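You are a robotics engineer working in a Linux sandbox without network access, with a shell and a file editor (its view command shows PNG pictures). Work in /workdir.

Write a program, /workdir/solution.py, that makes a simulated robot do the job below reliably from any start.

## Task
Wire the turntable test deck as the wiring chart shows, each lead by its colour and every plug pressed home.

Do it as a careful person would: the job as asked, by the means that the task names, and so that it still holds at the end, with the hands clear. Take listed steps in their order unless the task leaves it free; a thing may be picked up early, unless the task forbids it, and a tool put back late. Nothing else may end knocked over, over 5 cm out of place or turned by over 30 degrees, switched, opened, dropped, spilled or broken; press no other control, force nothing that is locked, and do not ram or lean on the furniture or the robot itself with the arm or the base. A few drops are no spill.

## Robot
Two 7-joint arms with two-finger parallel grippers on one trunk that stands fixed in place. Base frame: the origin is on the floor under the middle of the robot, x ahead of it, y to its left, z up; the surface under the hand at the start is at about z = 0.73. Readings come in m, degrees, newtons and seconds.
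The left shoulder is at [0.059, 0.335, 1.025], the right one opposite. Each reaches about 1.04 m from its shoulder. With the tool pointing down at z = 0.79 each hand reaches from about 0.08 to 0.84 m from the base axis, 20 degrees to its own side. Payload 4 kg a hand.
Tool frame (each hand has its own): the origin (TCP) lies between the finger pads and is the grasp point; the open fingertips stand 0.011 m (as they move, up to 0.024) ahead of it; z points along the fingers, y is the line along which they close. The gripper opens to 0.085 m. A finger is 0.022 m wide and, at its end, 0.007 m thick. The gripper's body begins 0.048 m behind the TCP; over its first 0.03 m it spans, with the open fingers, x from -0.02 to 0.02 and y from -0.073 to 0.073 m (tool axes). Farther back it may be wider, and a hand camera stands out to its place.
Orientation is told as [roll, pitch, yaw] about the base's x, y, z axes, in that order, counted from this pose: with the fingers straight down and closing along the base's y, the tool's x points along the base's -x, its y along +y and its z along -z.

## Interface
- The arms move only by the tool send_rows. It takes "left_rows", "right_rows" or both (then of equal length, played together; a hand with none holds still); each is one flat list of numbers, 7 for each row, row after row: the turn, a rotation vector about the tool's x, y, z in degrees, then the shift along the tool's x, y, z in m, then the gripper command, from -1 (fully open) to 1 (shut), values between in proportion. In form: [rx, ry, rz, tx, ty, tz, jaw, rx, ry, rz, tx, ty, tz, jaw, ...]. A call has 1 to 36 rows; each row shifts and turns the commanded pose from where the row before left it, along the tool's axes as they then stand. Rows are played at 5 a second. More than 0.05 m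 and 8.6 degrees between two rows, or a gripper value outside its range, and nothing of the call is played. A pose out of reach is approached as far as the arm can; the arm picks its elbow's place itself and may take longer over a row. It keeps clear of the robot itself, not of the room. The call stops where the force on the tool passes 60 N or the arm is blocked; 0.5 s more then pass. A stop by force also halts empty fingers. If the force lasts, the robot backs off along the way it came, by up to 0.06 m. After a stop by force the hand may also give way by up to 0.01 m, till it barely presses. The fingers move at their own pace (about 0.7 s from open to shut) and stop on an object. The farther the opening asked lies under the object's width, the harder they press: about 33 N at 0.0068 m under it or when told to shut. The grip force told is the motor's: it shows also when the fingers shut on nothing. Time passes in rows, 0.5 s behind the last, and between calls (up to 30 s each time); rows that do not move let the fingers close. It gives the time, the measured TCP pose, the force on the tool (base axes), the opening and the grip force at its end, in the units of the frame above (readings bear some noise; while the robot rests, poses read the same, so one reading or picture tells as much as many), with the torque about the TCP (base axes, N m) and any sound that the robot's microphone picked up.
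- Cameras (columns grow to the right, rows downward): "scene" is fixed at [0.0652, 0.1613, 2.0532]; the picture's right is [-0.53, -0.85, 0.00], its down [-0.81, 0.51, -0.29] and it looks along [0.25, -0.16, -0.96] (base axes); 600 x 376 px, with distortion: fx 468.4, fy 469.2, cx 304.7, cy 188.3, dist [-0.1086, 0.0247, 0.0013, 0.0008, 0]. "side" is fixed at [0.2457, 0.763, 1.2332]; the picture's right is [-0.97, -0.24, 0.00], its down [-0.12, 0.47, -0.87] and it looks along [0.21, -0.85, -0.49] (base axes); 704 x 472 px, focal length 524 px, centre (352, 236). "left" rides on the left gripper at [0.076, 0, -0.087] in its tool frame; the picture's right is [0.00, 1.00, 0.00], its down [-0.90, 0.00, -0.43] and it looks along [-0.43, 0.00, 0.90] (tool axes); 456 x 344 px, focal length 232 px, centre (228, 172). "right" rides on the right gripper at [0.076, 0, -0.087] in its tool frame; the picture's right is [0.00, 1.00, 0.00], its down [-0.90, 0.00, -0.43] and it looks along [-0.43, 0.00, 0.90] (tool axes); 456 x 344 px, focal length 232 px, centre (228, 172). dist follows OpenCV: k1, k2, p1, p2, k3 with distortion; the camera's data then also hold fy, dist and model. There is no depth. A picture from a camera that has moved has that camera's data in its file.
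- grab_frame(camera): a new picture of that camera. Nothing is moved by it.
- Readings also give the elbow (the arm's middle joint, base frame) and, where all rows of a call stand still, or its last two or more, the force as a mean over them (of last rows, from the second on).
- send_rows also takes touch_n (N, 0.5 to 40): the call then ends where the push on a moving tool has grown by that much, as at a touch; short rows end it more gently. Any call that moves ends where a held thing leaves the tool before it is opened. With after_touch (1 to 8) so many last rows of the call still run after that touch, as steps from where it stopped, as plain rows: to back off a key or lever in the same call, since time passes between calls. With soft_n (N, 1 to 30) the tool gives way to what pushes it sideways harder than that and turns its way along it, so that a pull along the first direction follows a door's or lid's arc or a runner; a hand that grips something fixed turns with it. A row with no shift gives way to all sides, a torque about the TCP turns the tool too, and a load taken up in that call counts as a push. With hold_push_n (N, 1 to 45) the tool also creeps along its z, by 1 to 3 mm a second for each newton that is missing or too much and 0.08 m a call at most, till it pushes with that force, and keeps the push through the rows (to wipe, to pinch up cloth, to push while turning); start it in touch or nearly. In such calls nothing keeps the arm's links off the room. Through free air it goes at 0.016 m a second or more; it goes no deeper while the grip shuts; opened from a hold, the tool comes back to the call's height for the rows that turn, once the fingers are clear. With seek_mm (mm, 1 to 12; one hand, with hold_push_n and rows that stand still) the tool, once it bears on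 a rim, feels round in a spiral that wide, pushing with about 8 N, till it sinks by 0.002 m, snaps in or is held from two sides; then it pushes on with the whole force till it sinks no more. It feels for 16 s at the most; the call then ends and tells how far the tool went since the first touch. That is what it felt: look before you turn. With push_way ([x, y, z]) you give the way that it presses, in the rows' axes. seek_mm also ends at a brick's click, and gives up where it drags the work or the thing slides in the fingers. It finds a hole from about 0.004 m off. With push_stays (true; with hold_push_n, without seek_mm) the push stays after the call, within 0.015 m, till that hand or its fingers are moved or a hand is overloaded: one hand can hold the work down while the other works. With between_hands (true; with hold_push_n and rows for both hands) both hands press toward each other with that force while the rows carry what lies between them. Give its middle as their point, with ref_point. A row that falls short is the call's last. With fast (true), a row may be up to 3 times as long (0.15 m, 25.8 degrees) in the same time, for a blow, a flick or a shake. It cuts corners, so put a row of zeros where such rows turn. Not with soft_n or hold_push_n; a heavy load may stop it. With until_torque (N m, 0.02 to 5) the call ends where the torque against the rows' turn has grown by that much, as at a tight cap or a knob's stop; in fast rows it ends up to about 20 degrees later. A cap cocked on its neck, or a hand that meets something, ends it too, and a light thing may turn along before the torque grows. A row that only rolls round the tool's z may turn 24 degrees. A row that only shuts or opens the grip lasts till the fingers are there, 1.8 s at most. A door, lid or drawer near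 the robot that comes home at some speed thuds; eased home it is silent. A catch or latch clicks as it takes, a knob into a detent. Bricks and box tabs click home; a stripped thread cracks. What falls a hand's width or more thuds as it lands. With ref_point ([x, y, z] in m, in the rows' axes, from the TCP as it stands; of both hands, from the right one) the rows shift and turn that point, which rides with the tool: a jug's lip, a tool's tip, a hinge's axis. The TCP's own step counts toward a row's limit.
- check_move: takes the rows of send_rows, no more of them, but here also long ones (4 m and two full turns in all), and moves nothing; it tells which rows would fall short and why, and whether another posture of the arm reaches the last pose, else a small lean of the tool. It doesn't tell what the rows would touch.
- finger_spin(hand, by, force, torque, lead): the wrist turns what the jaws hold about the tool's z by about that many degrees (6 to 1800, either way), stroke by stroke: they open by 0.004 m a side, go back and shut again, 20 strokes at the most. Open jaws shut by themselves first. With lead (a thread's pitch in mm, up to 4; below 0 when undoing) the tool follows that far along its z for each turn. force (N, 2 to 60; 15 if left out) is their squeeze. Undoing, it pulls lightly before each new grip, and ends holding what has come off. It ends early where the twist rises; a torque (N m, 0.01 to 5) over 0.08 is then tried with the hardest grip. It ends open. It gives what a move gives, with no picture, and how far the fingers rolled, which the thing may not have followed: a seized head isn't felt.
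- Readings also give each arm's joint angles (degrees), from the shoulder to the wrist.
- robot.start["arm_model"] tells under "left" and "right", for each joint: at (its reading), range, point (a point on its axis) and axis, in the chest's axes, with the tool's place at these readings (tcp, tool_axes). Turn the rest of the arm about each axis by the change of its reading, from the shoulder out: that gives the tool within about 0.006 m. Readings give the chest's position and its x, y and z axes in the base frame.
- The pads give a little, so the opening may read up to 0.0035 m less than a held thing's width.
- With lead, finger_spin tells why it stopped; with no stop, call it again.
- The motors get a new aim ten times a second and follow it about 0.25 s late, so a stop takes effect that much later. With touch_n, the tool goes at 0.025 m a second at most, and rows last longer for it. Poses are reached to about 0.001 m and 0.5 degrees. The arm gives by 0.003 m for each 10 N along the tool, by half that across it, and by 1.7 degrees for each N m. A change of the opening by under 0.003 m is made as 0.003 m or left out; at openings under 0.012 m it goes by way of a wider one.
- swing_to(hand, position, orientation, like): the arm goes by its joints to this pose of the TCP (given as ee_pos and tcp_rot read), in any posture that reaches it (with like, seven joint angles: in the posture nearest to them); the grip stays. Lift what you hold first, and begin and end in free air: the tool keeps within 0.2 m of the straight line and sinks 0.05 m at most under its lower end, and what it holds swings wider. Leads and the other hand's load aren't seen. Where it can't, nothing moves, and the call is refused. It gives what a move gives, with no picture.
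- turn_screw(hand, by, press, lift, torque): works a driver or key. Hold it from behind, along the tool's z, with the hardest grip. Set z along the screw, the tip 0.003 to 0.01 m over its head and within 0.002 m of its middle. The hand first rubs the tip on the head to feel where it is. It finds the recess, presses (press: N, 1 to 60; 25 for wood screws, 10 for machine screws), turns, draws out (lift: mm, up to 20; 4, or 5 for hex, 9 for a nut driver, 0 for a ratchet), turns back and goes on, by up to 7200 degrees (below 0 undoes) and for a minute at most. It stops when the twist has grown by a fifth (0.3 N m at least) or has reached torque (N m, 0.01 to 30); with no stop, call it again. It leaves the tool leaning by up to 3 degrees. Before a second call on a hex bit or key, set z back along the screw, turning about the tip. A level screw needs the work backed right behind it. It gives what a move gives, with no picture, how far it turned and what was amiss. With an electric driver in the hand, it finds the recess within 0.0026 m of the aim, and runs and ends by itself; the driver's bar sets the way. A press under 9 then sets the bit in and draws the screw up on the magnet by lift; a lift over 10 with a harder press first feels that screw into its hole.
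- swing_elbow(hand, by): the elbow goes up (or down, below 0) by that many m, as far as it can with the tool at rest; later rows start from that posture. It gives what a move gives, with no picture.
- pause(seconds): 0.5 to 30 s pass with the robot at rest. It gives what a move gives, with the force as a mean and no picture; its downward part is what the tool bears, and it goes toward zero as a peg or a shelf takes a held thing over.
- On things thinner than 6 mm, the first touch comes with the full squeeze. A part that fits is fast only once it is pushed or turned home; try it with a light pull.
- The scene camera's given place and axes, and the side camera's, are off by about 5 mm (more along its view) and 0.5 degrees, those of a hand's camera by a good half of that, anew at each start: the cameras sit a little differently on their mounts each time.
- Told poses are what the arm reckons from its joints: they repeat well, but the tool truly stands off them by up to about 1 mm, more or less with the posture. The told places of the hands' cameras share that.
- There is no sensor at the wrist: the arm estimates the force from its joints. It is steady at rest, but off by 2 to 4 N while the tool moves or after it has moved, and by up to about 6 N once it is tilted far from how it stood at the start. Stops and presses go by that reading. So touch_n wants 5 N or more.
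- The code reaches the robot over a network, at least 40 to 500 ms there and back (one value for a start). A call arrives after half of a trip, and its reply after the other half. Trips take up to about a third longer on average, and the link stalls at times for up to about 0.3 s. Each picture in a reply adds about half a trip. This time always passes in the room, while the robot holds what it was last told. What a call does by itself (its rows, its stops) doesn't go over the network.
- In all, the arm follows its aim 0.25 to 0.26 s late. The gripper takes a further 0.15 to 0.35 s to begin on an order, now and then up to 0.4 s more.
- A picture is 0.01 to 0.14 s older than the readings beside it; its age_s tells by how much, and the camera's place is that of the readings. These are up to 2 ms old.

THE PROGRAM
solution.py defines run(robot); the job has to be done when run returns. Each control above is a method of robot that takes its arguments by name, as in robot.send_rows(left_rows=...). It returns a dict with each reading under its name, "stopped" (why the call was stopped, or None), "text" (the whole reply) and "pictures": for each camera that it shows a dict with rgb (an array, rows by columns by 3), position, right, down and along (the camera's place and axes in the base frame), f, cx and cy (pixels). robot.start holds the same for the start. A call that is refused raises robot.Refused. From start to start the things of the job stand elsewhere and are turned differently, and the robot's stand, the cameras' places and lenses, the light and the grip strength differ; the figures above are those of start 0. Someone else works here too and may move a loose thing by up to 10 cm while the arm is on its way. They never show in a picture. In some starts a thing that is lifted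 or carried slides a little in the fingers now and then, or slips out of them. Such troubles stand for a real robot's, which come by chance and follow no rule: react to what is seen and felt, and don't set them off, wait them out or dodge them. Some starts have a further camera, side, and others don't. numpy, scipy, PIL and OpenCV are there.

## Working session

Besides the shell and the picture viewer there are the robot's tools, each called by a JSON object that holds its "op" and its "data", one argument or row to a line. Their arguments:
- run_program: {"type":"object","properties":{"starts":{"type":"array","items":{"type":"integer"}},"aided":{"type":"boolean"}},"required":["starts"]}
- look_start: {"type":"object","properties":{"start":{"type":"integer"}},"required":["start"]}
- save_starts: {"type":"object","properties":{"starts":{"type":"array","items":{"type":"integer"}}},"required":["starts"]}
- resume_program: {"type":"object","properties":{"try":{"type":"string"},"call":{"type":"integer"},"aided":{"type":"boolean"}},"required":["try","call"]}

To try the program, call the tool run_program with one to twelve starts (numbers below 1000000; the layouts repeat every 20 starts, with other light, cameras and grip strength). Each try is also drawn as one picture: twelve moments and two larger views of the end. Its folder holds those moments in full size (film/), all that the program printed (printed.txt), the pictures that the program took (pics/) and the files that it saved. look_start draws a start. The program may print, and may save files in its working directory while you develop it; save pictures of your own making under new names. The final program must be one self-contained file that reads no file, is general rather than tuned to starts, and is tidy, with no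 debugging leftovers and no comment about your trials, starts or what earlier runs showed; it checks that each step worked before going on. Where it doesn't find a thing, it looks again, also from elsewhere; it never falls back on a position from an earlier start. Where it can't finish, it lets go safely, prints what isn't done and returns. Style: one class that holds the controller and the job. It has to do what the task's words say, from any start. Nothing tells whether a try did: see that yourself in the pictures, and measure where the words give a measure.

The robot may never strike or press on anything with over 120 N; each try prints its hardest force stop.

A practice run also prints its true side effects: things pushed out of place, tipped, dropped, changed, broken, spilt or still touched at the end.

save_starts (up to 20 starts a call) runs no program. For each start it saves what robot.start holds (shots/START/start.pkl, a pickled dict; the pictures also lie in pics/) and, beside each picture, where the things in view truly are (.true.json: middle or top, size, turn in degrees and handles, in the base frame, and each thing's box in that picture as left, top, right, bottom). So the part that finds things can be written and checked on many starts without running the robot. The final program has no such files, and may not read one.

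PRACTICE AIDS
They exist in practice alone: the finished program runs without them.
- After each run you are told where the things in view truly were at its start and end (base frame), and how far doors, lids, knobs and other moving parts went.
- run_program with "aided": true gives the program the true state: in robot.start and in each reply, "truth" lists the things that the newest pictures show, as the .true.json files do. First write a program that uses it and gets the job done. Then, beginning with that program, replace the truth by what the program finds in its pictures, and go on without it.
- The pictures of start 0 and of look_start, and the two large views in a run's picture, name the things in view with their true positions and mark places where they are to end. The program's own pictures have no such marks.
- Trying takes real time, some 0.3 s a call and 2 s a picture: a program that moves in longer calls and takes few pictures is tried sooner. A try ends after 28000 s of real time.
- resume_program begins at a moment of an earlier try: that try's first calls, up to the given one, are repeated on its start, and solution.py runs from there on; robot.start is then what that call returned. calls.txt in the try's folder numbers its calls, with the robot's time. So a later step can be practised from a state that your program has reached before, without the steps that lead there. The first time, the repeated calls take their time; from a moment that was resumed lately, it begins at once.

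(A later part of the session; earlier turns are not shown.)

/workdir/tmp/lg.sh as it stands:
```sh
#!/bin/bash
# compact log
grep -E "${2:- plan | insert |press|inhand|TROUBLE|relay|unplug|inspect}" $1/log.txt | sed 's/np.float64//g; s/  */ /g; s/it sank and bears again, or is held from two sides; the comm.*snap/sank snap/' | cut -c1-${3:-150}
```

```bash
cd /workdir && sed -n 790,1152p dev/core.py
```

```text
        return middle + a[..., None] * along + b[..., None] * np.cross([0, 0, 1], along)

    def withdrawn(self, pose, by=0.04):
        return pose - by * np.r_[self.turn(pose)[:, 2], 0, 0]

    def hovering(self, grip):
        return self.raised(self.withdrawn(grip, 0.025), 0.025)

    def turns_for(self, hand, yaw):
        """The yaw as this wrist can reach it: the left one turns to the left, the right one to the right."""
        side = SIDES[hand]
        return side * ((side * yaw + 60) % 360 - 60)

    def landings(self, colour, source):
        """The ways to seat a lead's first plug so that the other trails on the bench, the best first."""
        room = self.height_map()
        raised = room.near > TABLE + 0.001
        for plug in self.lying.get(colour, []):
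            raised &= np.linalg.norm(self.cells - plug[:2], axis=-1) > 0.025
        options = []
        for name, other in (self.wiring[colour], self.wiring[colour][::-1]):
            socket = self.socket(name)
            for way in range(-180, 180, 10):
                away = np.array([np.cos(np.radians(way)), np.sin(np.radians(way)), 0])
                rest = self.strip(socket + TRAIL * away, away, 0.05, 0.035, 0.035)
                run = self.strip(socket + TRAIL * away, away, 0, TOUCHDOWN - TRAIL + 0.04, 0.04)
                blocked = np.mean(self.cell_values(raised, rest) | (rest[..., 0] < self.deck[0] - BENCH_EDGE))
                if blocked > 0.15:
                    continue
                cost = 20 * blocked + 10 * np.mean(self.cell_values(raised, run))
                cost += 2 * np.mean(run[..., 0] < self.deck[0] - BENCH_EDGE)
                cost += 40 * self.litter(rest, colour) + 20 * self.litter(run, colour)
                line = socket + np.outer(np.linspace(0.02, TRAIL, 30), away)
                cost += 2 * np.mean(self.cell_values(room.wide, line) > DECK_TOP + 0.013)
                cost += sum(1.5 * np.exp(-np.min(np.linalg.norm(line - self.socket(seated), axis=1)) ** 2 / 0.04 ** 2)
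                            for seated in self.seated)
                transit = np.linspace(source, socket + TOUCHDOWN * away, 20)
                cost += 2 * np.linalg.norm((transit[-1] - source)[:2]) + 4 * np.mean([self.over_deck(at) for at in transit])
                cost += 1.5 * (SOCKETS[name][0] < SOCKETS[other][0])
                cost += sum(2 * np.exp(-(self.wrapped(way - key[2]) / 30) ** 2) * count
                            for key, count in self.tried.items() if key[:2] == ("landing", name))
                options.append(SimpleNamespace(name=name, other=other, way=way, away=away, cost=cost))
        return sorted(options, key=lambda option: option.cost)

    def workable_landings(self, colour, source):
        """The best few landings after which the trailing plug can be taken to its socket."""
        workable, examined = [], []
        for landing in self.landings(colour, source):
            if len(workable) >= 5 or len(examined) >= 12:
                break
            if any(other.name == landing.name and abs(self.wrapped(other.way - landing.way)) < 25 for other in examined):
                continue
            examined.append(landing)
            trailing = np.array([*(self.socket(landing.name) + TRAIL * landing.away)[:2], TABLE + 0.007, 0, landing.way + 180])
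            self.seated[landing.name] = None
            route = self.plan_route(self.grips(trailing, SLANTS[:3]), [self.target(landing.other)], 30)
            del self.seated[landing.name]
            if route:
                landing.cost += route.cost / 2
                workable.append(landing)
        self.note("landings", [(each.name, each.way, round(each.cost, 2), each in workable) for each in examined])
        return workable

    @staticmethod
    def target(name):
        """A socket for a lead's second plug, which has nothing to land."""
        return SimpleNamespace(name=name, way=None, away=None, cost=0.0)

    def grips(self, plug, slants):
        """Each grip by which a hand gets to a lying plug."""
        room = self.height_map(plug)
        along = self.pointing(plug * [1, 1, 1, 0, 1])
        beside = [self.strip(plug[:3] + side * np.cross([0, 0, 0.015], along), along, 0.012, 0.016, 0.007) for side in (1, -1)]
        grips = []
        for slant in slants:
            hold = self.nominal_hold(slant)
            for hand in SIDES:
                turned = np.r_[plug[:4], self.turns_for(hand, plug[4])]
                pose = self.grip_pose(turned, hold)
                gap = next((gap for gap in (0.028, 0.023, 0.018) if self.is_clear(room, pose, gap)), None)
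                if gap is None:
                    continue
                ways = self.overhead(PARKED[hand], self.hovering(pose)) + [self.raised(pose, 0.02), pose]
                outcome = self.rehearse(hand, self.parked[hand], PARKED[hand], ways, room, gap)
                if outcome:
                    key = ("grip", hand, slant, *np.rint(plug[:2] / 0.03))
                    cost = outcome[1] + self.brushing(pose, gap) + (0.028 - gap) * 100 + abs(slant - 50) / 25
                    cost += 10 * self.litter(np.array(beside)) + 2 * self.tried[key]
                    grips.append(SimpleNamespace(hand=hand, plug=turned, hold=hold, pose=pose, gap=gap, room=room,
                                                 joints=outcome[0], cost=cost, key=key))
        return grips

    def grip_pose(self, plug, hold):
        """The tool's pose for taking a lying plug, with the fingers just off the bench."""
        pose = self.holding(plug, hold)
        lowest = self.hand_points(pose, THICK)[0][:, 2].min()
        return self.raised(pose, max(0, TABLE + 0.001 - lowest))

    def insertions(self, room, name, hold):
        """The tool's yaws at which a held plug can be pressed into a socket, each with its cost."""
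        options = []
        for yaw in range(-180, 180, 15):
            pose = self.holding(self.upright(name, yaw), hold)
            if self.is_clear(room, self.raised(pose, -0.001), 0.022) and self.is_clear(room, self.withdrawn(pose), 0.022):
                options.append((self.brushing(pose, 0.022) + abs(yaw) / 180 + self.tried["press", name, yaw], yaw))
        return options

    def carrying(self, plug, target, yaw, hold):
        """The tool's way from where a plug was taken to just over its socket.

        A first plug is lifted till the other hangs free, which is then set down and drawn towards the socket.
        """
        over = self.upright(target.name, yaw, PIN + 0.04)
        if target.away is None:
            lifted = self.raised(plug, 0.05)
            half = (lifted + over) / 2
            half[2] = max(lifted[2], over[2]) + 0.02
            plugs = [lifted, half, over]
        else:
            hang = 0.04 * np.array([np.cos(np.radians(yaw)), np.sin(np.radians(yaw)), 0])
            start = self.socket(target.name) + TOUCHDOWN * target.away - hang
            high = np.array([*start[:2], TABLE + 0.34, 60, yaw])
            lifted = np.array([*plug[:2], high[2], 45, plug[4]])
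            plugs = [self.raised(plug, 0.04), lifted, high, np.array([*start[:2], TABLE + 0.26, 70, yaw]), over]
        return [self.holding(at, hold) for at in plugs + [self.upright(target.name, yaw, PIN + 0.004)]]

    def routes(self, grips, targets):
        """Each way from one of the grips to one of the sockets, the likeliest first."""
        routes, insertions = [], {}
        for grip in grips:
            for target in targets:
                key = target.name, grip.hold.slant
                if key not in insertions:
                    insertions[key] = self.insertions(grip.room, target.name, grip.hold)
                for cost, yaw in insertions[key]:
                    yaw = self.turns_for(grip.hand, yaw)
                    across = 0 if target.way is None else abs(self.wrapped(yaw - target.way))
                    if across <= 125:
                        cost += grip.cost + target.cost + (across / 100) ** 2 + abs(yaw - grip.plug[4]) / 150
                        routes.append(SimpleNamespace(grip=grip, target=target, yaw=yaw, cost=cost))
        return sorted(routes, key=lambda route: route.cost)

    def plan_route(self, grips, targets, tries, ask=False):
        """The cheapest route that the arm can follow; with ask, the robot has to agree."""
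        best = None
        for route in self.routes(grips, targets)[:tries]:
            if best and route.cost >= best.cost:
                break
            grip = route.grip
            route.ways = self.carrying(grip.plug, route.target, route.yaw, grip.hold)
            outcome = self.rehearse(grip.hand, grip.joints, grip.pose, route.ways, grip.room, THICK)
            if outcome:
                route.cost += outcome[1]
                if (not best or route.cost < best.cost) and (not ask or self.in_reach(grip.hand, route.ways)):
                    best = route
        return best

    def plan_laying(self, grip, colour):
        """The way to a free place on the bench where a held plug can be laid down for a better grip."""
        partner = [name for name in self.wiring[colour] if name in self.seated]
        spots = []
        for x in np.arange(-0.20, 0.06, 0.02):
            for y in np.arange(-0.36, 0.37, 0.03):
                at = self.placed(self.deck, [x, y, TABLE + THICK / 2])
                yaw, cost = 0.0, 5 * np.linalg.norm(at - grip.plug[:3])
                if partner:
                    back = self.socket(partner[0]) - at
                    yaw = np.degrees(np.arctan2(back[1], back[0]))
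                    if not 0.11 < np.hypot(*back[:2]) < TRAIL + 0.01:
                        continue
                spot = np.array([*at, 0, self.turns_for(grip.hand, yaw)])
                around = self.strip(at, self.pointing(spot), 0.05, 0.03, 0.03)
                if (self.cell_values(grip.room.near, around).max() < TABLE + 0.001
                        and self.is_clear(grip.room, self.holding(spot, self.nominal_hold(SLANTS[1])), 0.04)):
                    spots.append((cost + 30 * self.litter(around, colour) + abs(spot[4] - grip.plug[4]) / 120, spot))
        for _, spot in sorted(spots, key=lambda option: option[0])[:30]:
            near = np.linalg.norm(spot[:2] - grip.plug[:2]) < 0.08
            level = max(grip.plug[2] + 0.02, TABLE + (0.04 if near else 0.11))
            plugs = [np.r_[grip.plug[:2], level, grip.plug[3:]], np.r_[spot[:2], level, spot[3:]], self.raised(spot, 0.001)]
            ways = [self.holding(plug, grip.hold) for plug in plugs]
            if self.rehearse(grip.hand, grip.joints, grip.pose, ways, grip.room, THICK):
                return ways
        return None

    # ---- handling

    def check_grip(self, hand):
        gap = self.reading[f"{hand}_finger_gap"]
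        if not THICK - 0.002 < gap < THICK + 0.0025:
            raise Trouble(f"the fingers are {gap * 1000:.1f} mm apart, so they hold no plug squarely")

    def held(self, hand, hold):
        """The grip as it is now, for planning onwards from here."""
        pose = self.pose[hand]
        plug = np.array([*(pose[:3] + self.turn(pose) @ hold.middle), 90 - hold.slant - pose[3], pose[4]])
        return SimpleNamespace(hand=hand, plug=plug, hold=hold, pose=pose, room=self.height_map(),
                               joints=self.joints(hand), cost=0.0)

    def close_on(self, hand, plug):
        """Shuts the fingers on a plug and tells how it sits in them."""
        if self.set_jaw(hand, 0) > THICK + 0.0025:
            self.set_jaw(hand, 0.021)
            self.set_jaw(hand, 0)
        self.check_grip(hand)
        place, axes = self.measured(hand)
        middle, along = axes.T @ (plug[:3] - place), axes.T @ self.pointing(plug)
        return SimpleNamespace(slant=np.degrees(np.arctan2(along[0], along[2])), middle=middle * [1, 0, 1])

    def pick(self, grip, colour):
        """Takes a lying plug after a last look at it, and tells how it sits in the fingers."""
        hand = grip.hand
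        self.tried[grip.key] += 1
        ways = self.overhead(self.pose[hand], self.hovering(grip.pose))
        if not self.in_reach(hand, ways + [grip.pose]):
            raise Trouble("the plug is out of reach")
        self.jaw[hand] = 1 - 2 * grip.gap / WIDE
        self.go(hand, *ways)
        views = [self.look(hand)]
        plug, quality = self.fit_plug(views, colour, grip.plug, (0.0001, 0.3))
        self.note("hover", np.round((plug - grip.plug) * [1e3, 1e3, 1e3, 1, 1], 1), round(quality, 2), self.error(colour, plug))
        self.keep("hover", colour, views)
        if quality < 0.6 or np.linalg.norm(plug[:3] - grip.plug[:3]) > 0.008 or abs(plug[4] - grip.plug[4]) > 15:
            raise Trouble("the plug no longer lies where it was seen")
        pose = self.grip_pose(plug, grip.hold)
        self.go(hand, self.raised(pose, 0.02), stride=0.02)
        self.move(hand, pose, stride=0.005, touch_n=8)
        if self.pose[hand][2] > pose[2] + 0.003:
            raise Trouble("the fingers met something over the plug")
        self.lying[colour] = []
        return self.close_on(hand, plug)

    def carry(self, hand, ways, lifting=0):
        """Moves a held plug and checks the grip; the legs that lift the lead stop where its cord catches."""
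        for leg, way in enumerate(ways):
            self.go(hand, way, stride=0.02, swing=6, **({"touch_n": 16} if leg < lifting else {}))
            self.check_grip(hand)

    def lay_down(self, hand, hold, colour):
        ways = self.plan_laying(self.held(hand, hold), colour)
        if ways is None or not self.in_reach(hand, ways):
            raise Trouble("there is no place to lay the plug down")
        self.carry(hand, ways[:-1] + [self.raised(ways[-1], 0.015)])
        self.move(hand, ways[-1], stride=0.005, touch_n=7)

    def press_home(self, hand, name, hold):
        """Feels for the hole, presses the plug in and tells whether it clicked home."""
        along = [float(np.sin(np.radians(hold.slant))), 0.0, float(np.cos(np.radians(hold.slant)))]
        for rows, options in ((3, {"hold_push_n": 32, "seek_mm": 5}), (12, {"hold_push_n": 45})):
            self.send(hand, [[0] * 6 + [1]] * rows, push_way=along, **options)
            self.resume(hand, self.pose[hand][4])
            miss = self.held(hand, hold).plug[:3] - self.upright(name, 0)[:3]
            self.note("press", name, self.reading.get("heard"), np.round(miss * 1000, 1), round(self.pose[hand][3] + hold.slant, 1), np.round(self.reading[f"{hand}_wrist_force"], 1), str(self.reading["stopped"])[30:70])
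            if "snap" in str(self.reading.get("heard")):
                return True
            if miss[2] > PIN - 0.003 or np.hypot(*miss[:2]) > 0.008:
                break
        return False

    def insert(self, hand, hold, colour, targets):
        """Brings the held plug to the best of the sockets and presses it home."""
        route = self.plan_route([self.held(hand, hold)], targets, 60, ask=True)
        if route is None:
            raise Trouble("the socket is out of reach")
        name = route.target.name
        self.note("insert", hand, name, route.target.way, route.yaw, round(hold.slant, 1), np.round(hold.middle * 1000, 1))
        if route.target.way is not None:
            self.tried["landing", name, route.target.way] += 1
        self.carry(hand, route.ways, 0 if route.target.way is None else 2)
        self.moment("over", hand, colour, hold)
        if self.press_home(hand, name, hold):
            self.seated[name] = SimpleNamespace(hand=hand, pose=self.pose[hand], joints=self.joints(hand))
            return
        self.tried["press", name, self.wrapped(route.yaw)] += 1
        self.go(hand, route.ways[-2], stride=0.01)
        self.check_grip(hand)
        self.lay_down(hand, hold, colour)
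        raise Trouble(f"the plug did not go home in {name}")

    def unplug(self, name):
        """Takes a seated plug as it was held when it went in, and draws it out."""
        seat = self.seated[name]
        hand = seat.hand
        ways = [self.hovering(self.withdrawn(seat.pose)), self.withdrawn(seat.pose)]
        above = self.raised(ways[0], TRAVEL - ways[0][2])
        if not (self.swing(hand, above, seat.joints) and self.in_reach(hand, ways + [seat.pose])):
            raise Trouble(f"the plug in {name} is out of reach")
        self.jaw[hand] = 1 - 2 * 0.024 / WIDE
        self.go(hand, *ways)
        self.go(hand, seat.pose, stride=0.005, touch_n=10)
        hold = self.close_on(hand, self.upright(name, seat.pose[4]))
        del self.seated[name]
        self.go(hand, self.raised(seat.pose, 0.03), stride=0.003)
        self.check_grip(hand)
        return hold

    def let_go(self, hand):
        """Opens the fingers a little, backs away from the plug and leaves the bench."""
        if self.pose[hand][2] < 0.9:
            self.set_jaw(hand, 0.022)
            back = self.withdrawn(self.pose[hand])
            self.move(hand, back, self.hovering(back), stride=0.015)
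        self.park(hand)
        self.moment("left")

    # ---- the job

    def advance(self, colour):
        """Does one thing towards wiring a lead: seats a plug, lays one better, or lands the trailing one anew."""
        plugs = self.locate(colour)
        sockets = self.open_sockets(colour)
        if len(sockets) == 2 and not plugs:
            raise Trouble("no plug was found")
        targets = [self.target(sockets[0])] if len(sockets) == 1 else self.workable_landings(colour, plugs[0][:3])
        route = self.plan_route([grip for plug in plugs for grip in self.grips(plug, SLANTS)], targets, 150)
        if route:
            self.note("plan", colour, route.target.name, route.target.way, route.grip.hand, route.grip.hold.slant, route.grip.gap, route.yaw, round(route.cost, 2))
            hand = route.grip.hand
            self.insert(hand, self.pick(route.grip, colour), colour, targets)
            return
        grips = sorted((grip for plug in plugs for grip in self.grips(plug, (90, 105, 75, 60))), key=lambda grip: grip.cost)
        grip = next((grip for grip in grips[:6] if self.plan_laying(grip, colour)), None)
        if grip and self.tried["laying", colour] < 3:
            self.note("relay", colour, grip.hand, grip.hold.slant)
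            self.tried["laying", colour] += 1
            self.lay_down(grip.hand, self.pick(grip, colour), colour)
        elif len(sockets) == 1:
            name = next(name for name in self.wiring[colour] if name in self.seated)
            hand = self.seated[name].hand
            self.note("unplug", colour, name)
            hold = self.unplug(name)
            self.lying[colour] = []
            self.insert(hand, hold, colour, self.workable_landings(colour, self.socket(name)))
        else:
            raise Trouble("no plug can be taken")

    def study(self, step):
        for attempt in range(3):
            try:
                return step(attempt)
            except Trouble as trouble:
                self.note("TROUBLE", trouble)
                if attempt == 2:
                    raise trouble

    def wire(self, colour):
        for _ in range(6):
            try:
                self.advance(colour)
            except Trouble as trouble:
                self.note("TROUBLE", colour, trouble)
                print(f"{colour} lead: {trouble}")
            for hand in SIDES:
                self.let_go(hand)
            if not self.open_sockets(colour):
                return

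    def work(self):
        self.study(self.study_deck)
        self.study(self.study_chart)
        self.map_bench()
        for colour in sorted(COLOURS, key=lambda colour: -sum(SOCKETS[name][0] for name in self.wiring[colour])):
            self.wire(colour)
        print("seated", list(self.seated))
```

{"op": "run_program", "data": {
  "starts": [0,1,2,3,4,5],
  "aided": true
}}

```text
start 0: the program ran to its end; ended at 914 s after 449 calls; force stops 1, the hardest at 61 N; side effects: none; picture: runs/010_start0/film.png
truly, at the start (base frame, m): black lead middle [0.45, -0.186, 0.733]; black plug middle [0.364, -0.149, 0.736], turned -83.0 degrees; black plug middle [0.369, -0.193, 0.736], turned -83.0 degrees; red lead middle [0.45, 0.271, 0.733]; red plug middle [0.386, 0.34, 0.736], turned -124.0 degrees; red plug middle [0.362, 0.303, 0.736], turned -124.0 degrees; yellow lead middle [0.364, 0.123, 0.733]; yellow plug middle [0.284, 0.111, 0.736], turned -88.0 degrees; yellow plug middle [0.286, 0.067, 0.736], turned -88.0 degrees; blue lead middle [0.546, -0.353, 0.733]; blue plug middle [0.456, -0.325, 0.736], turned -94.0 degrees; blue plug middle [0.454, -0.369, 0.736], turned -94.0 degrees; wiring chart middle [0.711, -0.06, 0.863], turned -95.0 degrees; display lens middle [0.369, -0.45, 0.737], turned -85.0 degrees; scrap tray middle [0.469, 0.515, 0.742], turned -90.0 degrees
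truly, at the end (base frame, m): black lead middle [0.511, 0.132, 0.798]; black plug middle [0.454, 0.105, 0.767], turned -149.0 degrees; black plug middle [0.543, 0.108, 0.767], turned -77.0 degrees; red lead middle [0.566, -0.006, 0.835]; red plug middle [0.527, -0.045, 0.767], turned -90.0 degrees; red plug middle [0.544, 0.036, 0.767], turned -60.0 degrees; yellow lead middle [0.495, -0.139, 0.8]; yellow plug middle [0.454, -0.125, 0.767], turned -134.0 degrees; yellow plug middle [0.527, -0.085, 0.767], turned 91.0 degrees; blue lead middle [0.483, 0.026, 0.841]; blue plug middle [0.454, -0.025, 0.767], turned -92.0 degrees; blue plug middle [0.454, 0.065, 0.767], turned 105.0 degrees; circuit board middle [0.369, -0.585, 0.742], turned -92.0 degrees; rack hook middle [0.442, 0.662, 0.762], turned -90.0 degrees; display lens middle [0.369, -0.45, 0.737], turned -85.0 degrees; scrap tray middle [0.469, 0.515, 0.742], turned -90.0 degrees
seated ['OUT', 'COM', 'IN', 'L', 'A', 'NO', 'B', 'N']

start 1: the program ran to its end; ended at 1032 s after 549 calls; force stops 0; side effects: none; picture: runs/010_start1/film.png
truly, at the start (base frame, m): black lead middle [0.398, -0.215, 0.734]; black plug middle [0.358, -0.127, 0.736], turned -124.0 degrees; black plug middle [0.334, -0.164, 0.736], turned -124.0 degrees; red lead middle [0.401, 0.231, 0.733]; red plug middle [0.309, 0.246, 0.736], turned -86.0 degrees; red plug middle [0.312, 0.203, 0.736], turned -86.0 degrees; yellow lead middle [0.443, 0.144, 0.733]; yellow plug middle [0.349, 0.146, 0.736], turned -78.0 degrees; yellow plug middle [0.358, 0.103, 0.736], turned -78.0 degrees; blue lead middle [0.438, -0.253, 0.733]; blue plug middle [0.348, -0.227, 0.736], turned -92.0 degrees; blue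 plug middle [0.347, -0.271, 0.736], turned -92.0 degrees; wiring chart middle [0.717, -0.004, 0.863], turned -80.0 degrees; display lens middle [0.369, -0.5, 0.737], turned -85.0 degrees; scrap tray middle [0.469, 0.465, 0.742], turned -90.0 degrees
truly, at the end (base frame, m): black lead middle [0.522, 0.084, 0.79]; black plug middle [0.454, 0.055, 0.767], turned 164.0 degrees; black plug middle [0.544, 0.058, 0.767], turned -75.0 degrees; red lead middle [0.557, -0.071, 0.845]; red plug middle [0.544, -0.014, 0.767], turned 179.0 degrees; red plug middle [0.527, -0.095, 0.767], turned -89.0 degrees; yellow lead middle [0.5, -0.188, 0.811]; yellow plug middle [0.454, -0.175, 0.767], turned -135.0 degrees; yellow plug middle [0.527, -0.135, 0.767], turned 31.0 degrees; blue lead middle [0.488, -0.018, 0.835]; blue plug middle [0.453, 0.015, 0.767], turned -75.0 degrees; blue plug middle [0.454, -0.075, 0.767], turned 122.0 degrees; circuit board middle [0.369, -0.635, 0.742], turned -92.0 degrees; rack hook middle [0.442, 0.612, 0.762], turned -90.0 degrees; display lens middle [0.369, -0.5, 0.737], turned -85.0 degrees; snap rivet middle [0.462, 0.765, 0.759], turned -90.0 degrees
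yellow lead: the fingers are 16.3 mm apart, so they hold no plug squarely
yellow lead: the right hand fell short
yellow lead: the fingers are 16.3 mm apart, so they hold no plug squarely
seated ['OUT', 'COM', 'IN', 'L', 'A', 'NO', 'B', 'N']

start 2: the program ran to its end; ended at 876 s after 451 calls; force stops 0; side effects: none; picture: runs/010_start2/film.png
truly, at the start (base frame, m): black lead middle [0.349, -0.116, 0.738]; black plug middle [0.264, -0.078, 0.736], turned -101.0 degrees; black plug middle [0.256, -0.121, 0.736], turned -101.0 degrees; red lead middle [0.409, 0.308, 0.734]; red plug middle [0.334, 0.357, 0.736], turned -116.0 degrees; red plug middle [0.314, 0.317, 0.736], turned -116.0 degrees; yellow lead middle [0.482, 0.304, 0.733]; yellow plug middle [0.389, 0.309, 0.736], turned -80.0 degrees; yellow plug middle [0.397, 0.266, 0.736], turned -80.0 degrees; blue lead middle [0.505, -0.204, 0.733]; blue plug middle [0.412, -0.22, 0.736], turned -67.0 degrees; blue plug middle [0.43, -0.26, 0.736], turned -67.0 degrees; display lens middle [0.319, -0.4, 0.737], turned -85.0 degrees; wiring chart middle [0.737, 0.036, 0.863], turned -104.0 degrees; backing plate middle [0.504, -0.505, 0.736], turned -88.0 degrees; relay carton middle [0.844, -0.32, 0.755], turned -87.0 degrees
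truly, at the end (base frame, m): black lead middle [0.45, 0.187, 0.786]; black plug middle [0.404, 0.155, 0.767], turned -136.0 degrees; black plug middle [0.494, 0.159, 0.768], turned 137.0 degrees; red lead middle [0.487, 0.012, 0.786]; red plug middle [0.477, 0.005, 0.769], turned -107.0 degrees; red plug middle [0.494, 0.086, 0.767], turned -90.0 degrees; yellow lead middle [0.436, -0.009, 0.794]; yellow plug middle [0.404, -0.075, 0.767], turned -59.0 degrees; yellow plug middle [0.477, -0.035, 0.767], turned -14.0 degrees; blue lead middle [0.43, 0.066, 0.833]; blue plug middle [0.404, 0.115, 0.767], turned -32.0 degrees; blue plug middle [0.404, 0.025, 0.767], turned -178.0 degrees; circuit board middle [0.319, -0.535, 0.742], turned -92.0 degrees; rack hook middle [0.392, 0.712, 0.762], turned -90.0 degrees; scrap tray middle [0.419, 0.565, 0.742], turned -90.0 degrees; display lens middle [0.319, -0.4, 0.737], turned -85.0 degrees
seated ['OUT', 'COM', 'L', 'IN', 'NO', 'A', 'N', 'B']

start 3: the program ran to its end; ended at 919 s after 510 calls; force stops 0; side effects: none; picture: runs/010_start3/film.png
truly, at the start (base frame, m): black lead middle [0.523, -0.232, 0.733]; black plug middle [0.451, -0.196, 0.736], turned -107.0 degrees; black plug middle [0.438, -0.238, 0.736], turned -107.0 degrees; red lead middle [0.517, 0.303, 0.733]; red plug middle [0.423, 0.294, 0.736], turned -71.0 degrees; red plug middle [0.437, 0.253, 0.736], turned -71.0 degrees; yellow lead middle [0.329, 0.115, 0.736]; yellow plug middle [0.272, 0.11, 0.736], turned -110.0 degrees; yellow plug middle [0.257, 0.069, 0.736], turned -110.0 degrees; blue lead middle [0.454, -0.308, 0.733]; blue plug middle [0.367, -0.341, 0.736], turned -55.0 degrees; blue plug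 middle [0.392, -0.378, 0.736], turned -56.0 degrees; wiring chart middle [0.665, -0.033, 0.863], turned -93.0 degrees; scrap tray middle [0.419, 0.515, 0.742], turned -90.0 degrees; display lens middle [0.319, -0.45, 0.737], turned -85.0 degrees; backing plate middle [0.504, -0.555, 0.736], turned -88.0 degrees
truly, at the end (base frame, m): black lead middle [0.451, 0.124, 0.828]; black plug middle [0.494, 0.107, 0.769], turned 2.0 degrees; black plug middle [0.404, 0.105, 0.767], turned -150.0 degrees; red lead middle [0.488, 0.05, 0.78]; red plug middle [0.477, -0.044, 0.767], turned -90.0 degrees; red plug middle [0.494, 0.037, 0.767], turned -29.0 degrees; yellow lead middle [0.469, -0.093, 0.789]; yellow plug middle [0.477, -0.086, 0.767], turned 151.0 degrees; yellow plug middle [0.403, -0.125, 0.767], turned -135.0 degrees; blue lead middle [0.428, 0.012, 0.839]; blue plug middle [0.404, -0.025, 0.767], turned -150.0 degrees; blue plug middle [0.404, 0.065, 0.767], turned -59.0 degrees; circuit board middle [0.319, -0.585, 0.742], turned -92.0 degrees; rack hook middle [0.392, 0.662, 0.762], turned -90.0 degrees; display lens middle [0.319, -0.45, 0.737], turned -85.0 degrees; scrap tray middle [0.419, 0.515, 0.742], turned -90.0 degrees
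seated ['OUT', 'COM', 'L', 'IN', 'A', 'NO', 'B', 'N']

start 4: the program ran to its end; ended at 1198 s after 557 calls; force stops 0; side effects: none; picture: runs/010_start4/film.png
truly, at the start (base frame, m): black lead middle [0.404, -0.086, 0.733]; black plug middle [0.335, -0.022, 0.736], turned -122.0 degrees; black plug middle [0.314, -0.06, 0.736], turned -118.0 degrees; red lead middle [0.523, 0.427, 0.733]; red plug middle [0.433, 0.453, 0.736], turned -93.0 degrees; red plug middle [0.431, 0.409, 0.736], turned -93.0 degrees; yellow lead middle [0.382, 0.214, 0.734]; yellow plug middle [0.323, 0.193, 0.736], turned -91.0 degrees; yellow plug middle [0.322, 0.149, 0.736], turned -91.0 degrees; blue lead middle [0.475, -0.199, 0.733]; blue plug middle [0.391, -0.157, 0.736], turned -103.0 degrees; blue plug middle [0.381, -0.2, 0.736], turned -103.0 degrees; wiring chart middle [0.788, 0.048, 0.863], turned -78.0 degrees; display lens middle [0.369, -0.35, 0.737], turned -85.0 degrees; backing plate middle [0.554, -0.455, 0.736], turned -88.0 degrees
truly, at the end (base frame, m): black lead middle [0.518, 0.243, 0.828]; black plug middle [0.544, 0.208, 0.767], turned 120.0 degrees; black plug middle [0.454, 0.205, 0.767], turned -134.0 degrees; red lead middle [0.512, 0.128, 0.79]; red plug middle [0.527, 0.055, 0.767], turned -91.0 degrees; red plug middle [0.544, 0.136, 0.767], turned -14.0 degrees; yellow lead middle [0.469, 0.028, 0.792]; yellow plug middle [0.454, -0.024, 0.767], turned -133.0 degrees; yellow plug middle [0.527, 0.015, 0.767], turned -14.0 degrees; blue lead middle [0.481, 0.113, 0.836]; blue plug middle [0.454, 0.075, 0.767], turned -152.0 degrees; blue plug middle [0.454, 0.165, 0.767], turned -57.0 degrees; circuit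 board middle [0.369, -0.485, 0.742], turned -92.0 degrees; rack hook middle [0.442, 0.762, 0.762], turned -90.0 degrees; scrap tray middle [0.469, 0.615, 0.742], turned -90.0 degrees; display lens middle [0.369, -0.35, 0.737], turned -85.0 degrees
black lead: the right hand fell short
black lead: the fingers are 0.0 mm apart, so they hold no plug squarely
blue lead: the right hand fell short
seated ['OUT', 'COM', 'IN', 'L', 'NO', 'A', 'B', 'N']

start 5: the program ran to its end; ended at 947 s after 500 calls; force stops 0; side effects: none; picture: runs/010_start5/film.png
truly, at the start (base frame, m): black lead middle [0.322, -0.13, 0.739]; black plug middle [0.267, -0.052, 0.736], turned -127.0 degrees; black plug middle [0.241, -0.088, 0.736], turned -127.0 degrees; red lead middle [0.377, 0.355, 0.733]; red plug middle [0.285, 0.371, 0.736], turned -86.0 degrees; red plug middle [0.288, 0.327, 0.736], turned -86.0 degrees; yellow lead middle [0.332, 0.129, 0.74]; yellow plug middle [0.249, 0.165, 0.736], turned -106.0 degrees; yellow plug middle [0.237, 0.122, 0.736], turned -106.0 degrees; blue lead middle [0.393, -0.138, 0.733]; blue plug middle [0.298, -0.133, 0.736], turned -76.0 degrees; blue plug middle [0.309, -0.176, 0.736], turned -76.0 degrees; wiring chart middle [0.711, 0.049, 0.863], turned -79.0 degrees; display lens middle [0.319, -0.4, 0.737], turned -85.0 degrees; backing plate middle [0.504, -0.505, 0.736], turned -88.0 degrees; relay carton middle [0.844, -0.32, 0.755], turned -87.0 degrees
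truly, at the end (base frame, m): black lead middle [0.448, 0.194, 0.828]; black plug middle [0.493, 0.158, 0.767], turned 105.0 degrees; black plug middle [0.404, 0.155, 0.767], turned -136.0 degrees; red lead middle [0.465, 0.081, 0.794]; red plug middle [0.477, 0.005, 0.767], turned -90.0 degrees; red plug middle [0.494, 0.086, 0.767], turned -16.0 degrees; yellow lead middle [0.436, -0.055, 0.85]; yellow plug middle [0.477, -0.035, 0.767], turned 32.0 degrees; yellow plug middle [0.404, -0.075, 0.767], turned -118.0 degrees; blue lead middle [0.448, 0.072, 0.825]; blue plug middle [0.404, 0.115, 0.767], turned -62.0 degrees; blue plug middle [0.404, 0.025, 0.767], turned -76.0 degrees; circuit board middle [0.319, -0.535, 0.742], turned -92.0 degrees; rack hook middle [0.392, 0.712, 0.762], turned -90.0 degrees; scrap tray middle [0.419, 0.565, 0.742], turned -90.0 degrees; display lens middle [0.319, -0.4, 0.737], turned -85.0 degrees
seated ['OUT', 'COM', 'L', 'IN', 'NO', 'A', 'B', 'N']
```

```bash
cd /workdir && for s in 0 2 3; do echo == $s; bash tmp/lg.sh runs/010_start$s " insert |press|inhand|TROUBLE|relay|unplug|short" 170; done
```

```text
== 0
[138 98] insert left OUT 90 30 52.0 [-2.8 0. 25.1]
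[165 129] inhand err [-0.8 0.3 0. ] yaw 0 tilt 1
[171 136] press OUT snap [-0.5 -0.3 1.2] -4.9 [ 1.7 -1.1 -1.4] it sank and bears again, or is held from
[248 179] insert right COM None 0 52.1 [ 0.6 -0. 24.7]
[257 192] inhand err [-2.1 1.3 1. ] yaw -1 tilt 2
[267 203] press COM snap [ 0.3 0. -0.3] -5.5 [ 0.7 1.8 -0.2] it sank and bears again, or is held fro
[341 250] insert right IN 140 15 52.0 [-2.9 -0. 25.4]
[370 288] inhand err [-0.9 -0.7 -2. ] yaw 1 tilt 0
[380 299] press IN snap [-1.2 -0.1 0.1] -7.5 [1.3 1.6 0.5] it sank and bears again, or is held fro
[457 349] insert left L None 30 58.0 [-1.1 -0. 24.7]
[466 364] inhand err [0.1 0.2 0. ] yaw -1 tilt 3
[471 371] press L snap [ 0.1 -0.1 0.3] -5.6 [-0.3 -0.3 -1.5] it sank and bears again, or is held from
[553 426] insert left A -120 -45 52.2 [-0. -0. 27.5]
[582 469] inhand err [-4.7 -1.8 -2. ] yaw -1 tilt 1
[591 481] press A snap [-0.1 -0.1 0.2] -6.9 [ 1.9 -0.5 1. ] it sank and bears again, or is held from
[662 523] insert right NO None -270 57.9 [-0.9 0. 23.7]
[678 550] inhand err [ 0.9 -0.7 0. ] yaw -1 tilt 1
[689 569] press NO None [ 0.1 -2.5 1.4] -8.8 [0.1 0.8 2.4] it sank and bears again, or is held fro
[691 573] press NO snap [ 0.2 -0.6 -0.9] -9.1 [-3.3 0.8 2.5] the force on the tool passed its limit 
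[760 622] insert right B 120 0 52.2 [ 0.2 0. 25.5]
[791 663] inhand err [-3.8 3.2 2. ] yaw 0 tilt 1
[801 676] press B snap [-0.6 0.1 -0.4] -4.9 [0.8 3.1 0.6] it sank and bears again, or is held fro
[881 725] insert right N None 15 58.4 [ 2.3 -0. 23.1]
[890 739] inhand err [-1.9 2.2 2. ] yaw 0 tilt 0
[896 747] press N snap [-0.8 -0. 0.3] -2.8 [0.4 1.6 1.9] it sank and bears again, or is held fro
== 2
[136 92] insert left OUT 60 0 51.9 [-2.5 0. 24.7]
[162 124] inhand err [-2.5 0.2 1. ] yaw 0 tilt 1
[167 130] press OUT snap [-0.2 -0.9 0.8] -10.3 [ 2.9 -1.4 4. ] it sank and bears again, or is held from
[248 176] insert right COM None -15 52.2 [-2.1 -0. 23.9]
[257 187] inhand err [-0.3 1.1 0. ] yaw 1 tilt 0
[261 194] press COM snap [-0.7 -0.3 1.1] -4.5 [0.3 1.8 4.3] it sank and bears again, or is held fro
[336 242] insert right L -120 -45 51.9 [-2.5 -0. 22.8]
[361 274] inhand err [ 1.1 -0.4 4. ] yaw 0 tilt 4
[367 280] press L snap [0.2 0.3 1. ] -5.8 [ 2.4 1.1 -0.4] it sank and bears again, or is held fro
[440 326] insert left IN None 225 45.1 [-4.4 -0. 21.9]
[451 349] inhand err [1.1 1.2 2. ] yaw 1 tilt 2
[459 360] press IN snap [1.2 0.2 2.4] -3.7 [-0.2 0.4 0.7] it sank and bears again, or is held from
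[535 414] insert left NO -170 75 38.9 [-5.3 0. 25.5]
[564 459] inhand err [-3. -0.9 0. ] yaw 0 tilt 4
[570 470] press NO snap [-0.8 -1.4 0.1] -8.3 [-0.3 0. -0.5] it sank and bears again, or is held from
[642 516] insert left A None 30 39.0 [-5.4 0. 25. ]
[650 527] inhand err [-2.5 0.7 -1. ] yaw 0 tilt 0
[656 535] press A snap [-0.7 0.1 1.4] -5.0 [ 1.3 -0.3 -0.4] it sank and bears again, or is held from
[726 578] insert right N 130 60 52.0 [-1.8 0. 25.7]
[756 621] inhand err [-3.7 -0.4 1. ] yaw 0 tilt 3
[767 643] press N snap [0.2 0.3 1. ] -7.5 [0.7 2.1 0.2] it sank and bears again, or is held fro
[839 696] insert left B None 0 44.8 [-5.1 0. 24.3]
[848 713] inhand err [-0.1 1.6 0. ] yaw 1 tilt 8
[860 736] press B snap [-3.4 0.1 -2.2] -9.8 [ 0.8 -1.4 3.8] it sank and bears again, or is held from
== 3
[131 97] insert left OUT 120 60 45.1 [-4.8 -0. 23.1]
[156 127] inhand err [1.1 0.4 2. ] yaw 0 tilt 0
[160 131] press OUT snap [-0.8 -1.7 1.7] -4.6 [-1.6 0.4 3.8] it sank and bears again, or is held from
[233 173] insert left COM None 0 52.2 [-1.9 -0. 25.2]
[241 184] inhand err [-0.7 0.3 -1. ] yaw 1 tilt 1
[248 193] press COM snap [-1.7 -0.3 0.9] -5.9 [1.1 0.1 3.9] it sank and bears again, or is held from
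[320 240] insert right L -120 -60 51.9 [-4. -0. 23.1]
[346 275] inhand err [ 3.6 -1.2 0. ] yaw 0 tilt 1
[353 284] press L snap [-0.3 1.3 0.5] -3.4 [ 2.2 -1.5 3.1] it sank and bears again, or is held fro
[426 336] insert left IN None 0 45.2 [-2.3 0. 25. ]
[435 355] inhand err [-0.4 4.4 -2. ] yaw 0 tilt 1
[452 407] press IN snap [-0.5 -1.3 2.2] -4.7 [ 0. -0.5 5.6] it sank and bears again, or is held from
[534 468] insert left A -120 -45 51.9 [-1.6 -0. 24.4]
[562 508] inhand err [-0.9 -0.2 2. ] yaw 0 tilt 1
[567 514] press A snap [-1.7 0.6 1.2] -4.5 [0.5 0.1 3.3] it sank and bears again, or is held from
[626 550] relay yellow right 75
[717 613] insert left NO None 60 39.0 [-6.8 0. 24.2]
[725 626] inhand err [-1.4 -0.7 -2. ] yaw -1 tilt 1
[731 637] press NO snap [-0.8 -1.4 0.7] -5.3 [-0.8 -0.6 3.1] it sank and bears again, or is held from
[795 686] insert right B -120 -60 45.1 [-4.6 0. 25.3]
[822 729] inhand err [-2.5 1.8 -1. ] yaw 0 tilt 0
[829 737] press B snap [-0.9 1. 1.6] -5.3 [ 2.2 -1.8 0.9] it sank and bears again, or is held fro
[891 777] insert right N None 30 51.7 [-3. 0. 23.5]
[899 790] inhand err [-0.1 0.8 1. ] yaw -1 tilt 1
[902 796] press N snap [-1.2 0.1 1. ] -3.5 [ 1.5 3.1 -1.2] it sank and bears again, or is held fro
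```

```bash
cd /workdir && for s in 1 4; do echo == $s; bash tmp/lg.sh runs/010_start$s " plan | insert |press|inhand|TROUBLE|relay|unplug|short|hover" 420; done; ls runs/010_start2 | head -50
```

```text
== 1
[123 83] plan red OUT -180 left 52 0.028 270 5.59
[130 86] hover [ 0.2 0.6 -0. -0. 0.2] 0.94 err [-0.1 0.5 1. ] yaw -0 tilt 90
[135 90] insert left OUT -180 270 51.9 [-2.8 -0. 22.8]
[169 131] inhand err [ 0.3 -1.1 3. ] yaw 1 tilt 3
[173 136] press OUT snap [ 0.2 -0.1 1.3] -7.3 [-2.3 -0.8 3.4] it sank and bears again, or is held from
[235 171] plan red COM None right 52 0.028 0 1.67
[242 174] hover [-0.4 0. 0. 0. 0.4] 0.94 err [-0.7 -0.8 0.2] yaw 0 tilt 79
[247 177] insert right COM None 0 52.0 [-0.1 -0. 24. ]
[254 187] inhand err [-1.9 0.9 1. ] yaw -1 tilt 2
[263 195] press COM snap [ 0.8 0.2 -0.1] -10.1 [-2.5 1.7 3.4] it sank and bears again, or is held fro
[323 235] plan black IN 120 right 52 0.028 15 4.13
[330 239] hover [ 0.3 0.3 -0. -0. -0.8] 0.85 err [-0.5 0.4 0.5] yaw -1 tilt 90
[335 242] insert right IN 120 15 52.2 [-1. -0. 24.]
[364 287] inhand err [-0.7 0.9 3. ] yaw 0 tilt 6
[369 294] press IN snap [0.9 0.4 0.9] -8.1 [-1.2 1.4 1.7] it sank and bears again, or is held fro
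[435 340] plan black L None right 58 0.028 -15 2.63
[442 345] hover [-0.9 0.9 0. -0. 0.9] 0.78 err [-1.4 -0.1 -0.8] yaw -0 tilt 100
[448 349] insert right L None -15 58.4 [ 1.1 -0. 24.1]
[456 363] inhand err [-0.7 0.8 1. ] yaw 0 tilt 3
[461 369] press L snap [ 0.9 -0. -0. ] -5.0 [-1.6 2.6 1.1] it sank and bears again, or is held fro
[529 418] plan yellow A -120 left 58 0.028 -45 7.12
[537 422] hover [-0.3 0.3 -0. 0. -0.4] 0.92 err [-0.2 0.2 1.3] yaw -1 tilt 90
[542 425] insert left A -120 -45 57.9 [-0.5 -0. 25.1]
[572 468] inhand err [-4.5 -0.2 0. ] yaw 0 tilt 0
[578 477] press A snap [-0.8 0.2 0.3] -5.7 [-2.1 -0.6 3.2] it sank and bears again, or is held from
[634 513] plan yellow NO None right 39 0.028 45 5.2
[640 516] hover [-0.1 -0.1 0.1 -0. 0.2] 0.93 err [-0.7 0.1 -1. ] yaw 1 tilt 90
[648 522] TROUBLE yellow the fingers are 16.3 mm apart, so they hold no plug squarely
[673 536] short [ 0.41869506 -0.36023085 1.07 10. 0. ] [ -0.8 0.7 -25.8] 0.006886793297748078 [-40.0, 21.8, -50.8, 89.2, 14.9, 86.5, 167.7] clock: 672.9 left_ee_pos: [0.2045, 0.6297, 0.9999] left_tcp_rot: [0.0, -0.1, 76.2] left_wrist_force: [0.5, 0.3, -0.2] left_mean force: [0.33, 0.36, -0.12] left_torque: [0.03, 0.1, 0.14] left_finger_gap: 0.0852 left_finger_force: 0.0 left_joint angles: [-90.0, 8.2, -28.8, 107.9, 4
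[673 536] TROUBLE yellow the right hand fell short
[720 564] plan yellow NO None right 45 0.028 30 5.88
[727 568] hover [ 0. -0. 0.1 -0.1 0.4] 0.94 err [-0.9 -0.1 -0.8] yaw 0 tilt 90
[735 574] TROUBLE yellow the fingers are 16.3 mm apart, so they hold no plug squarely
[786 607] plan yellow NO None right 52 0.028 -240 4.92
[792 611] hover [-0. -0.2 0. -0.1 -0.2] 0.94 err [-0.5 -0.3 -1. ] yaw -0 tilt 90
[800 617] insert right NO None -240 51.9 [-1.4 0. 23.5]
[815 642] inhand err [-1.8 0.9 2. ] yaw 1 tilt 2
[820 652] press NO snap [0.9 0. 0.1] -5.7 [-1.5 -3.2 1. ] it sank and bears again, or is held fro
[880 695] plan blue B 120 left 45 0.028 15 5.52
[888 700] hover [ 0.1 -0.6 0. -0. -0.4] 0.89 err [-1.3 -0.3 0.6] yaw -1 tilt 88
[893 705] insert left B 120 30 44.8 [-6. -0. 23.8]
[921 748] inhand err [-1.6 0.8 -1. ] yaw -1 tilt 1
[926 756] press B snap [-0.3 -0.2 0.3] -9.1 [-0.8 1.4 4.3] it sank and bears again, or is held from
[992 796] plan blue N None left 58 0.028 15 3.23
[998 799] hover [-0.1 0.5 0. 0. -0.6] 0.94 err [ 0.1 -0.1 -0.2] yaw -0 tilt 71
[1003 802] insert left N None 15 58.1 [-2.8 0. 23.7]
[1010 815] inhand err [ 0.3 -1.2 -1. ] yaw 2 tilt 1
[1015 820] press N snap [-0.5 -0.2 0.2] -4.0 [-0.9 4.4 2.9] it sank and bears again, or is held from
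== 4
[135 85] plan red OUT 120 left 52 0.028 75 4.36
[143 89] hover [-0.2 0.3 0. 0. 0. ] 0.94 err [0.9 0.3 0.4] yaw 0 tilt 90
[149 92] insert left OUT 120 75 52.0 [-1. -0. 24.5]
[177 124] inhand err [-1.9 -1.6 4. ] yaw 1 tilt 1
[182 129] press OUT snap [-0.2 -0.3 1.2] -5.2 [-2.3 2.7 0.8] it sank and bears again, or is held from
[246 163] plan red COM None left 52 0.028 0 2.57
[253 166] hover [-0.3 1.1 -0. -0. 0.2] 0.94 err [0.6 0.3 0.8] yaw -0 tilt 90
[259 170] insert left COM None 0 52.3 [-1.8 -0. 26.2]
[268 182] inhand err [-2.8 0.3 -2. ] yaw 1 tilt 1
[276 190] press COM snap [ 0.3 0.3 -0.3] -10.7 [-3.1 2.3 -1.2] it sank and bears again, or is held from
[328 220] short [ 0.32588101 -0.01886159 0.87576371 -22. -90. ] [ 5.5 -2. -2.8] 0.011287037020358272 [43.1, 40.9, -23.7, 89.7, 25.8, 75.2, 13.2] clock: 328.0 left_ee_pos: [0.205, 0.6296, 0.9995] left_tcp_rot: [-0.1, -0.1, 76.4] left_wrist_force: [-1.1, 0.2, 1.0] left_torque: [-0.17, -0.27, 0.14] left_finger_gap: 0.0853 left_finger_force: 0.0 left_joint angles: [-109.8, 12.2, -53.6, 107.4, 10.7, 65.6, 156.0] left_elbo
[328 220] TROUBLE black the right hand fell short
[393 260] plan black L -120 right 52 0.028 -30 4.53
[403 265] hover [ 0.6 -0.9 0. -0. 0.5] 0.88 err [ 0.8 -0.8 0.3] yaw 0 tilt 90
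[408 268] insert right L -120 -30 52.1 [-2. 0. 23.6]
[435 301] inhand err [0.7 0.9 2. ] yaw -1 tilt 1
[453 327] press L None [-2.2 2. 6.2] -2.5 [12.3 -7.7 10.2] 
[455 332] press L None [-14.6 13.1 -18.6] -2.3 [ 1.1 -1.7 2.9] the held thing left the tool; the comma
[458 335] TROUBLE black the fingers are 0.0 mm apart, so they hold no plug squarely
[532 384] plan black IN 110 left 52 0.028 30 4.16
[540 388] hover [-0.2 -0.5 -0. 0. -0.9] 0.84 err [-0.1 -0.6 0.2] yaw -1 tilt 89
[546 392] insert left IN 110 30 52.1 [-0.6 0. 25.3]
[576 437] inhand err [-2.3 -1.6 -1. ] yaw -1 tilt 1
[583 451] press IN snap [-0.8 0.1 0.3] -5.6 [-1.7 3.3 -1.6] it sank and bears again, or is held from
[678 515] plan black L None left 58 0.028 45 2.67
[684 519] hover [-0. 0.4 -0. -0. 0.3] 0.83 err [0.1 0.7 0.2] yaw 19 tilt 90
[690 523] insert left L None 45 58.1 [-1.3 -0. 25.1]
[700 540] inhand err [-1.3 -1.1 0. ] yaw 0 tilt 1
[709 552] press L snap [0. 1. 0.8] -6.0 [-0.2 2.6 -1.9] it sank and bears again, or is held from
[784 600] plan yellow NO 160 left 45 0.028 75 7.26
[792 605] hover [-0.2 0.3 -0. -0. 0. ] 0.92 err [0.9 0.4 0.6] yaw -0 tilt 90
[798 609] insert left NO 160 75 44.9 [-5.6 0. 24.9]
[826 649] inhand err [ 0.4 0.3 -1. ] yaw 0 tilt 1
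[832 657] press NO snap [-0.4 -0. 0.3] -8.9 [-0.8 2.2 0.7] it sank and bears again, or is held from
[904 702] plan yellow A None right 52 0.028 -30 1.84
[912 707] hover [-0.4 -0.1 -0. 0. 0.4] 0.92 err [ 0.8 -0.5 1. ] yaw -0 tilt 90
[918 711] insert right A None -45 51.5 [-3.7 0. 20.5]
[926 724] inhand err [ 2. -0.1 4. ] yaw -1 tilt 0
[945 748] press A None [-1.5 2.4 5.5] -1.7 [ 9.3 -5.1 8.8] 
[948 752] press A snap [-2.1 2.7 1.3] -2.9 [ 1.3 -10.5 45.4] 
[1011 797] plan blue B -120 right 45 0.028 -60 4.85
[1019 801] hover [ 0.9 0.1 -0. 0. -0.6] 0.94 err [ 0.8 -0.1 1.3] yaw 0 tilt 90
[1025 805] insert right B -120 -60 45.1 [-1.8 0. 23.2]
[1052 843] inhand err [-1.6 1.9 4. ] yaw 0 tilt 1
[1060 856] press B snap [-0.9 1.4 1.4] -4.5 [ 0.6 -0.6 4. ] it sank and bears again, or is held fro
[1090 872] short [ 0.4209826 -0.21027945 1.07 10. 0. ] [ 1. -3.2 -22.8] 0.008591301948308948 [147.7, -32.7, 104.8, 87.9, 24.4, 90.8, 136.3] clock: 1090.0 left_ee_pos: [0.2055, 0.6295, 0.9994] left_tcp_rot: [-0.2, 0.2, 76.0] left_wrist_force: [-1.5, 0.8, -1.0] left_mean force: [-1.58, 0.79, -0.89] left_torque: [-0.17, -0.37, 0.15] left_finger_gap: 0.0853 left_finger_force: 0.1 left_joint angles: [-105.3, 11.0, -47.6, 
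[1090 872] TROUBLE blue the right hand fell short
[1149 907] plan blue N None left 58 0.028 30 2.39
[1156 911] hover [-0. -0.3 -0. 0. -0.7] 0.94 err [ 0.7 -0.1 0.5] yaw 0 tilt 87
[1162 914] insert left N None 30 58.1 [-1.2 0. 25.3]
[1171 929] inhand err [-3.1 -0.1 0. ] yaw -3 tilt 5
[1179 940] press N snap [-0.8 0.3 -0.4] -9.3 [-2.2 3.9 -4. ] it sank and bears again, or is held from
calls.txt
film
film.png
log.txt
pics
printed.txt
solution.py
v001_survey.pkl
v002_close.pkl
v003_close.pkl
v004_hover.pkl
v005_over.pkl
v006_survey.pkl
v007_close.pkl
v008_hover.pkl
v009_over.pkl
v010_survey.pkl
v011_close.pkl
v012_hover.pkl
v013_over.pkl
v014_survey.pkl
v015_close.pkl
v016_hover.pkl
v017_over.pkl
v018_survey.pkl
v019_close.pkl
v020_close.pkl
v021_hover.pkl
v022_over.pkl
v023_survey.pkl
v024_close.pkl
v025_hover.pkl
v026_over.pkl
v027_survey.pkl
v028_close.pkl
v029_close.pkl
v030_hover.pkl
v031_over.pkl
v032_survey.pkl
v033_close.pkl
v034_hover.pkl
v035_over.pkl
```

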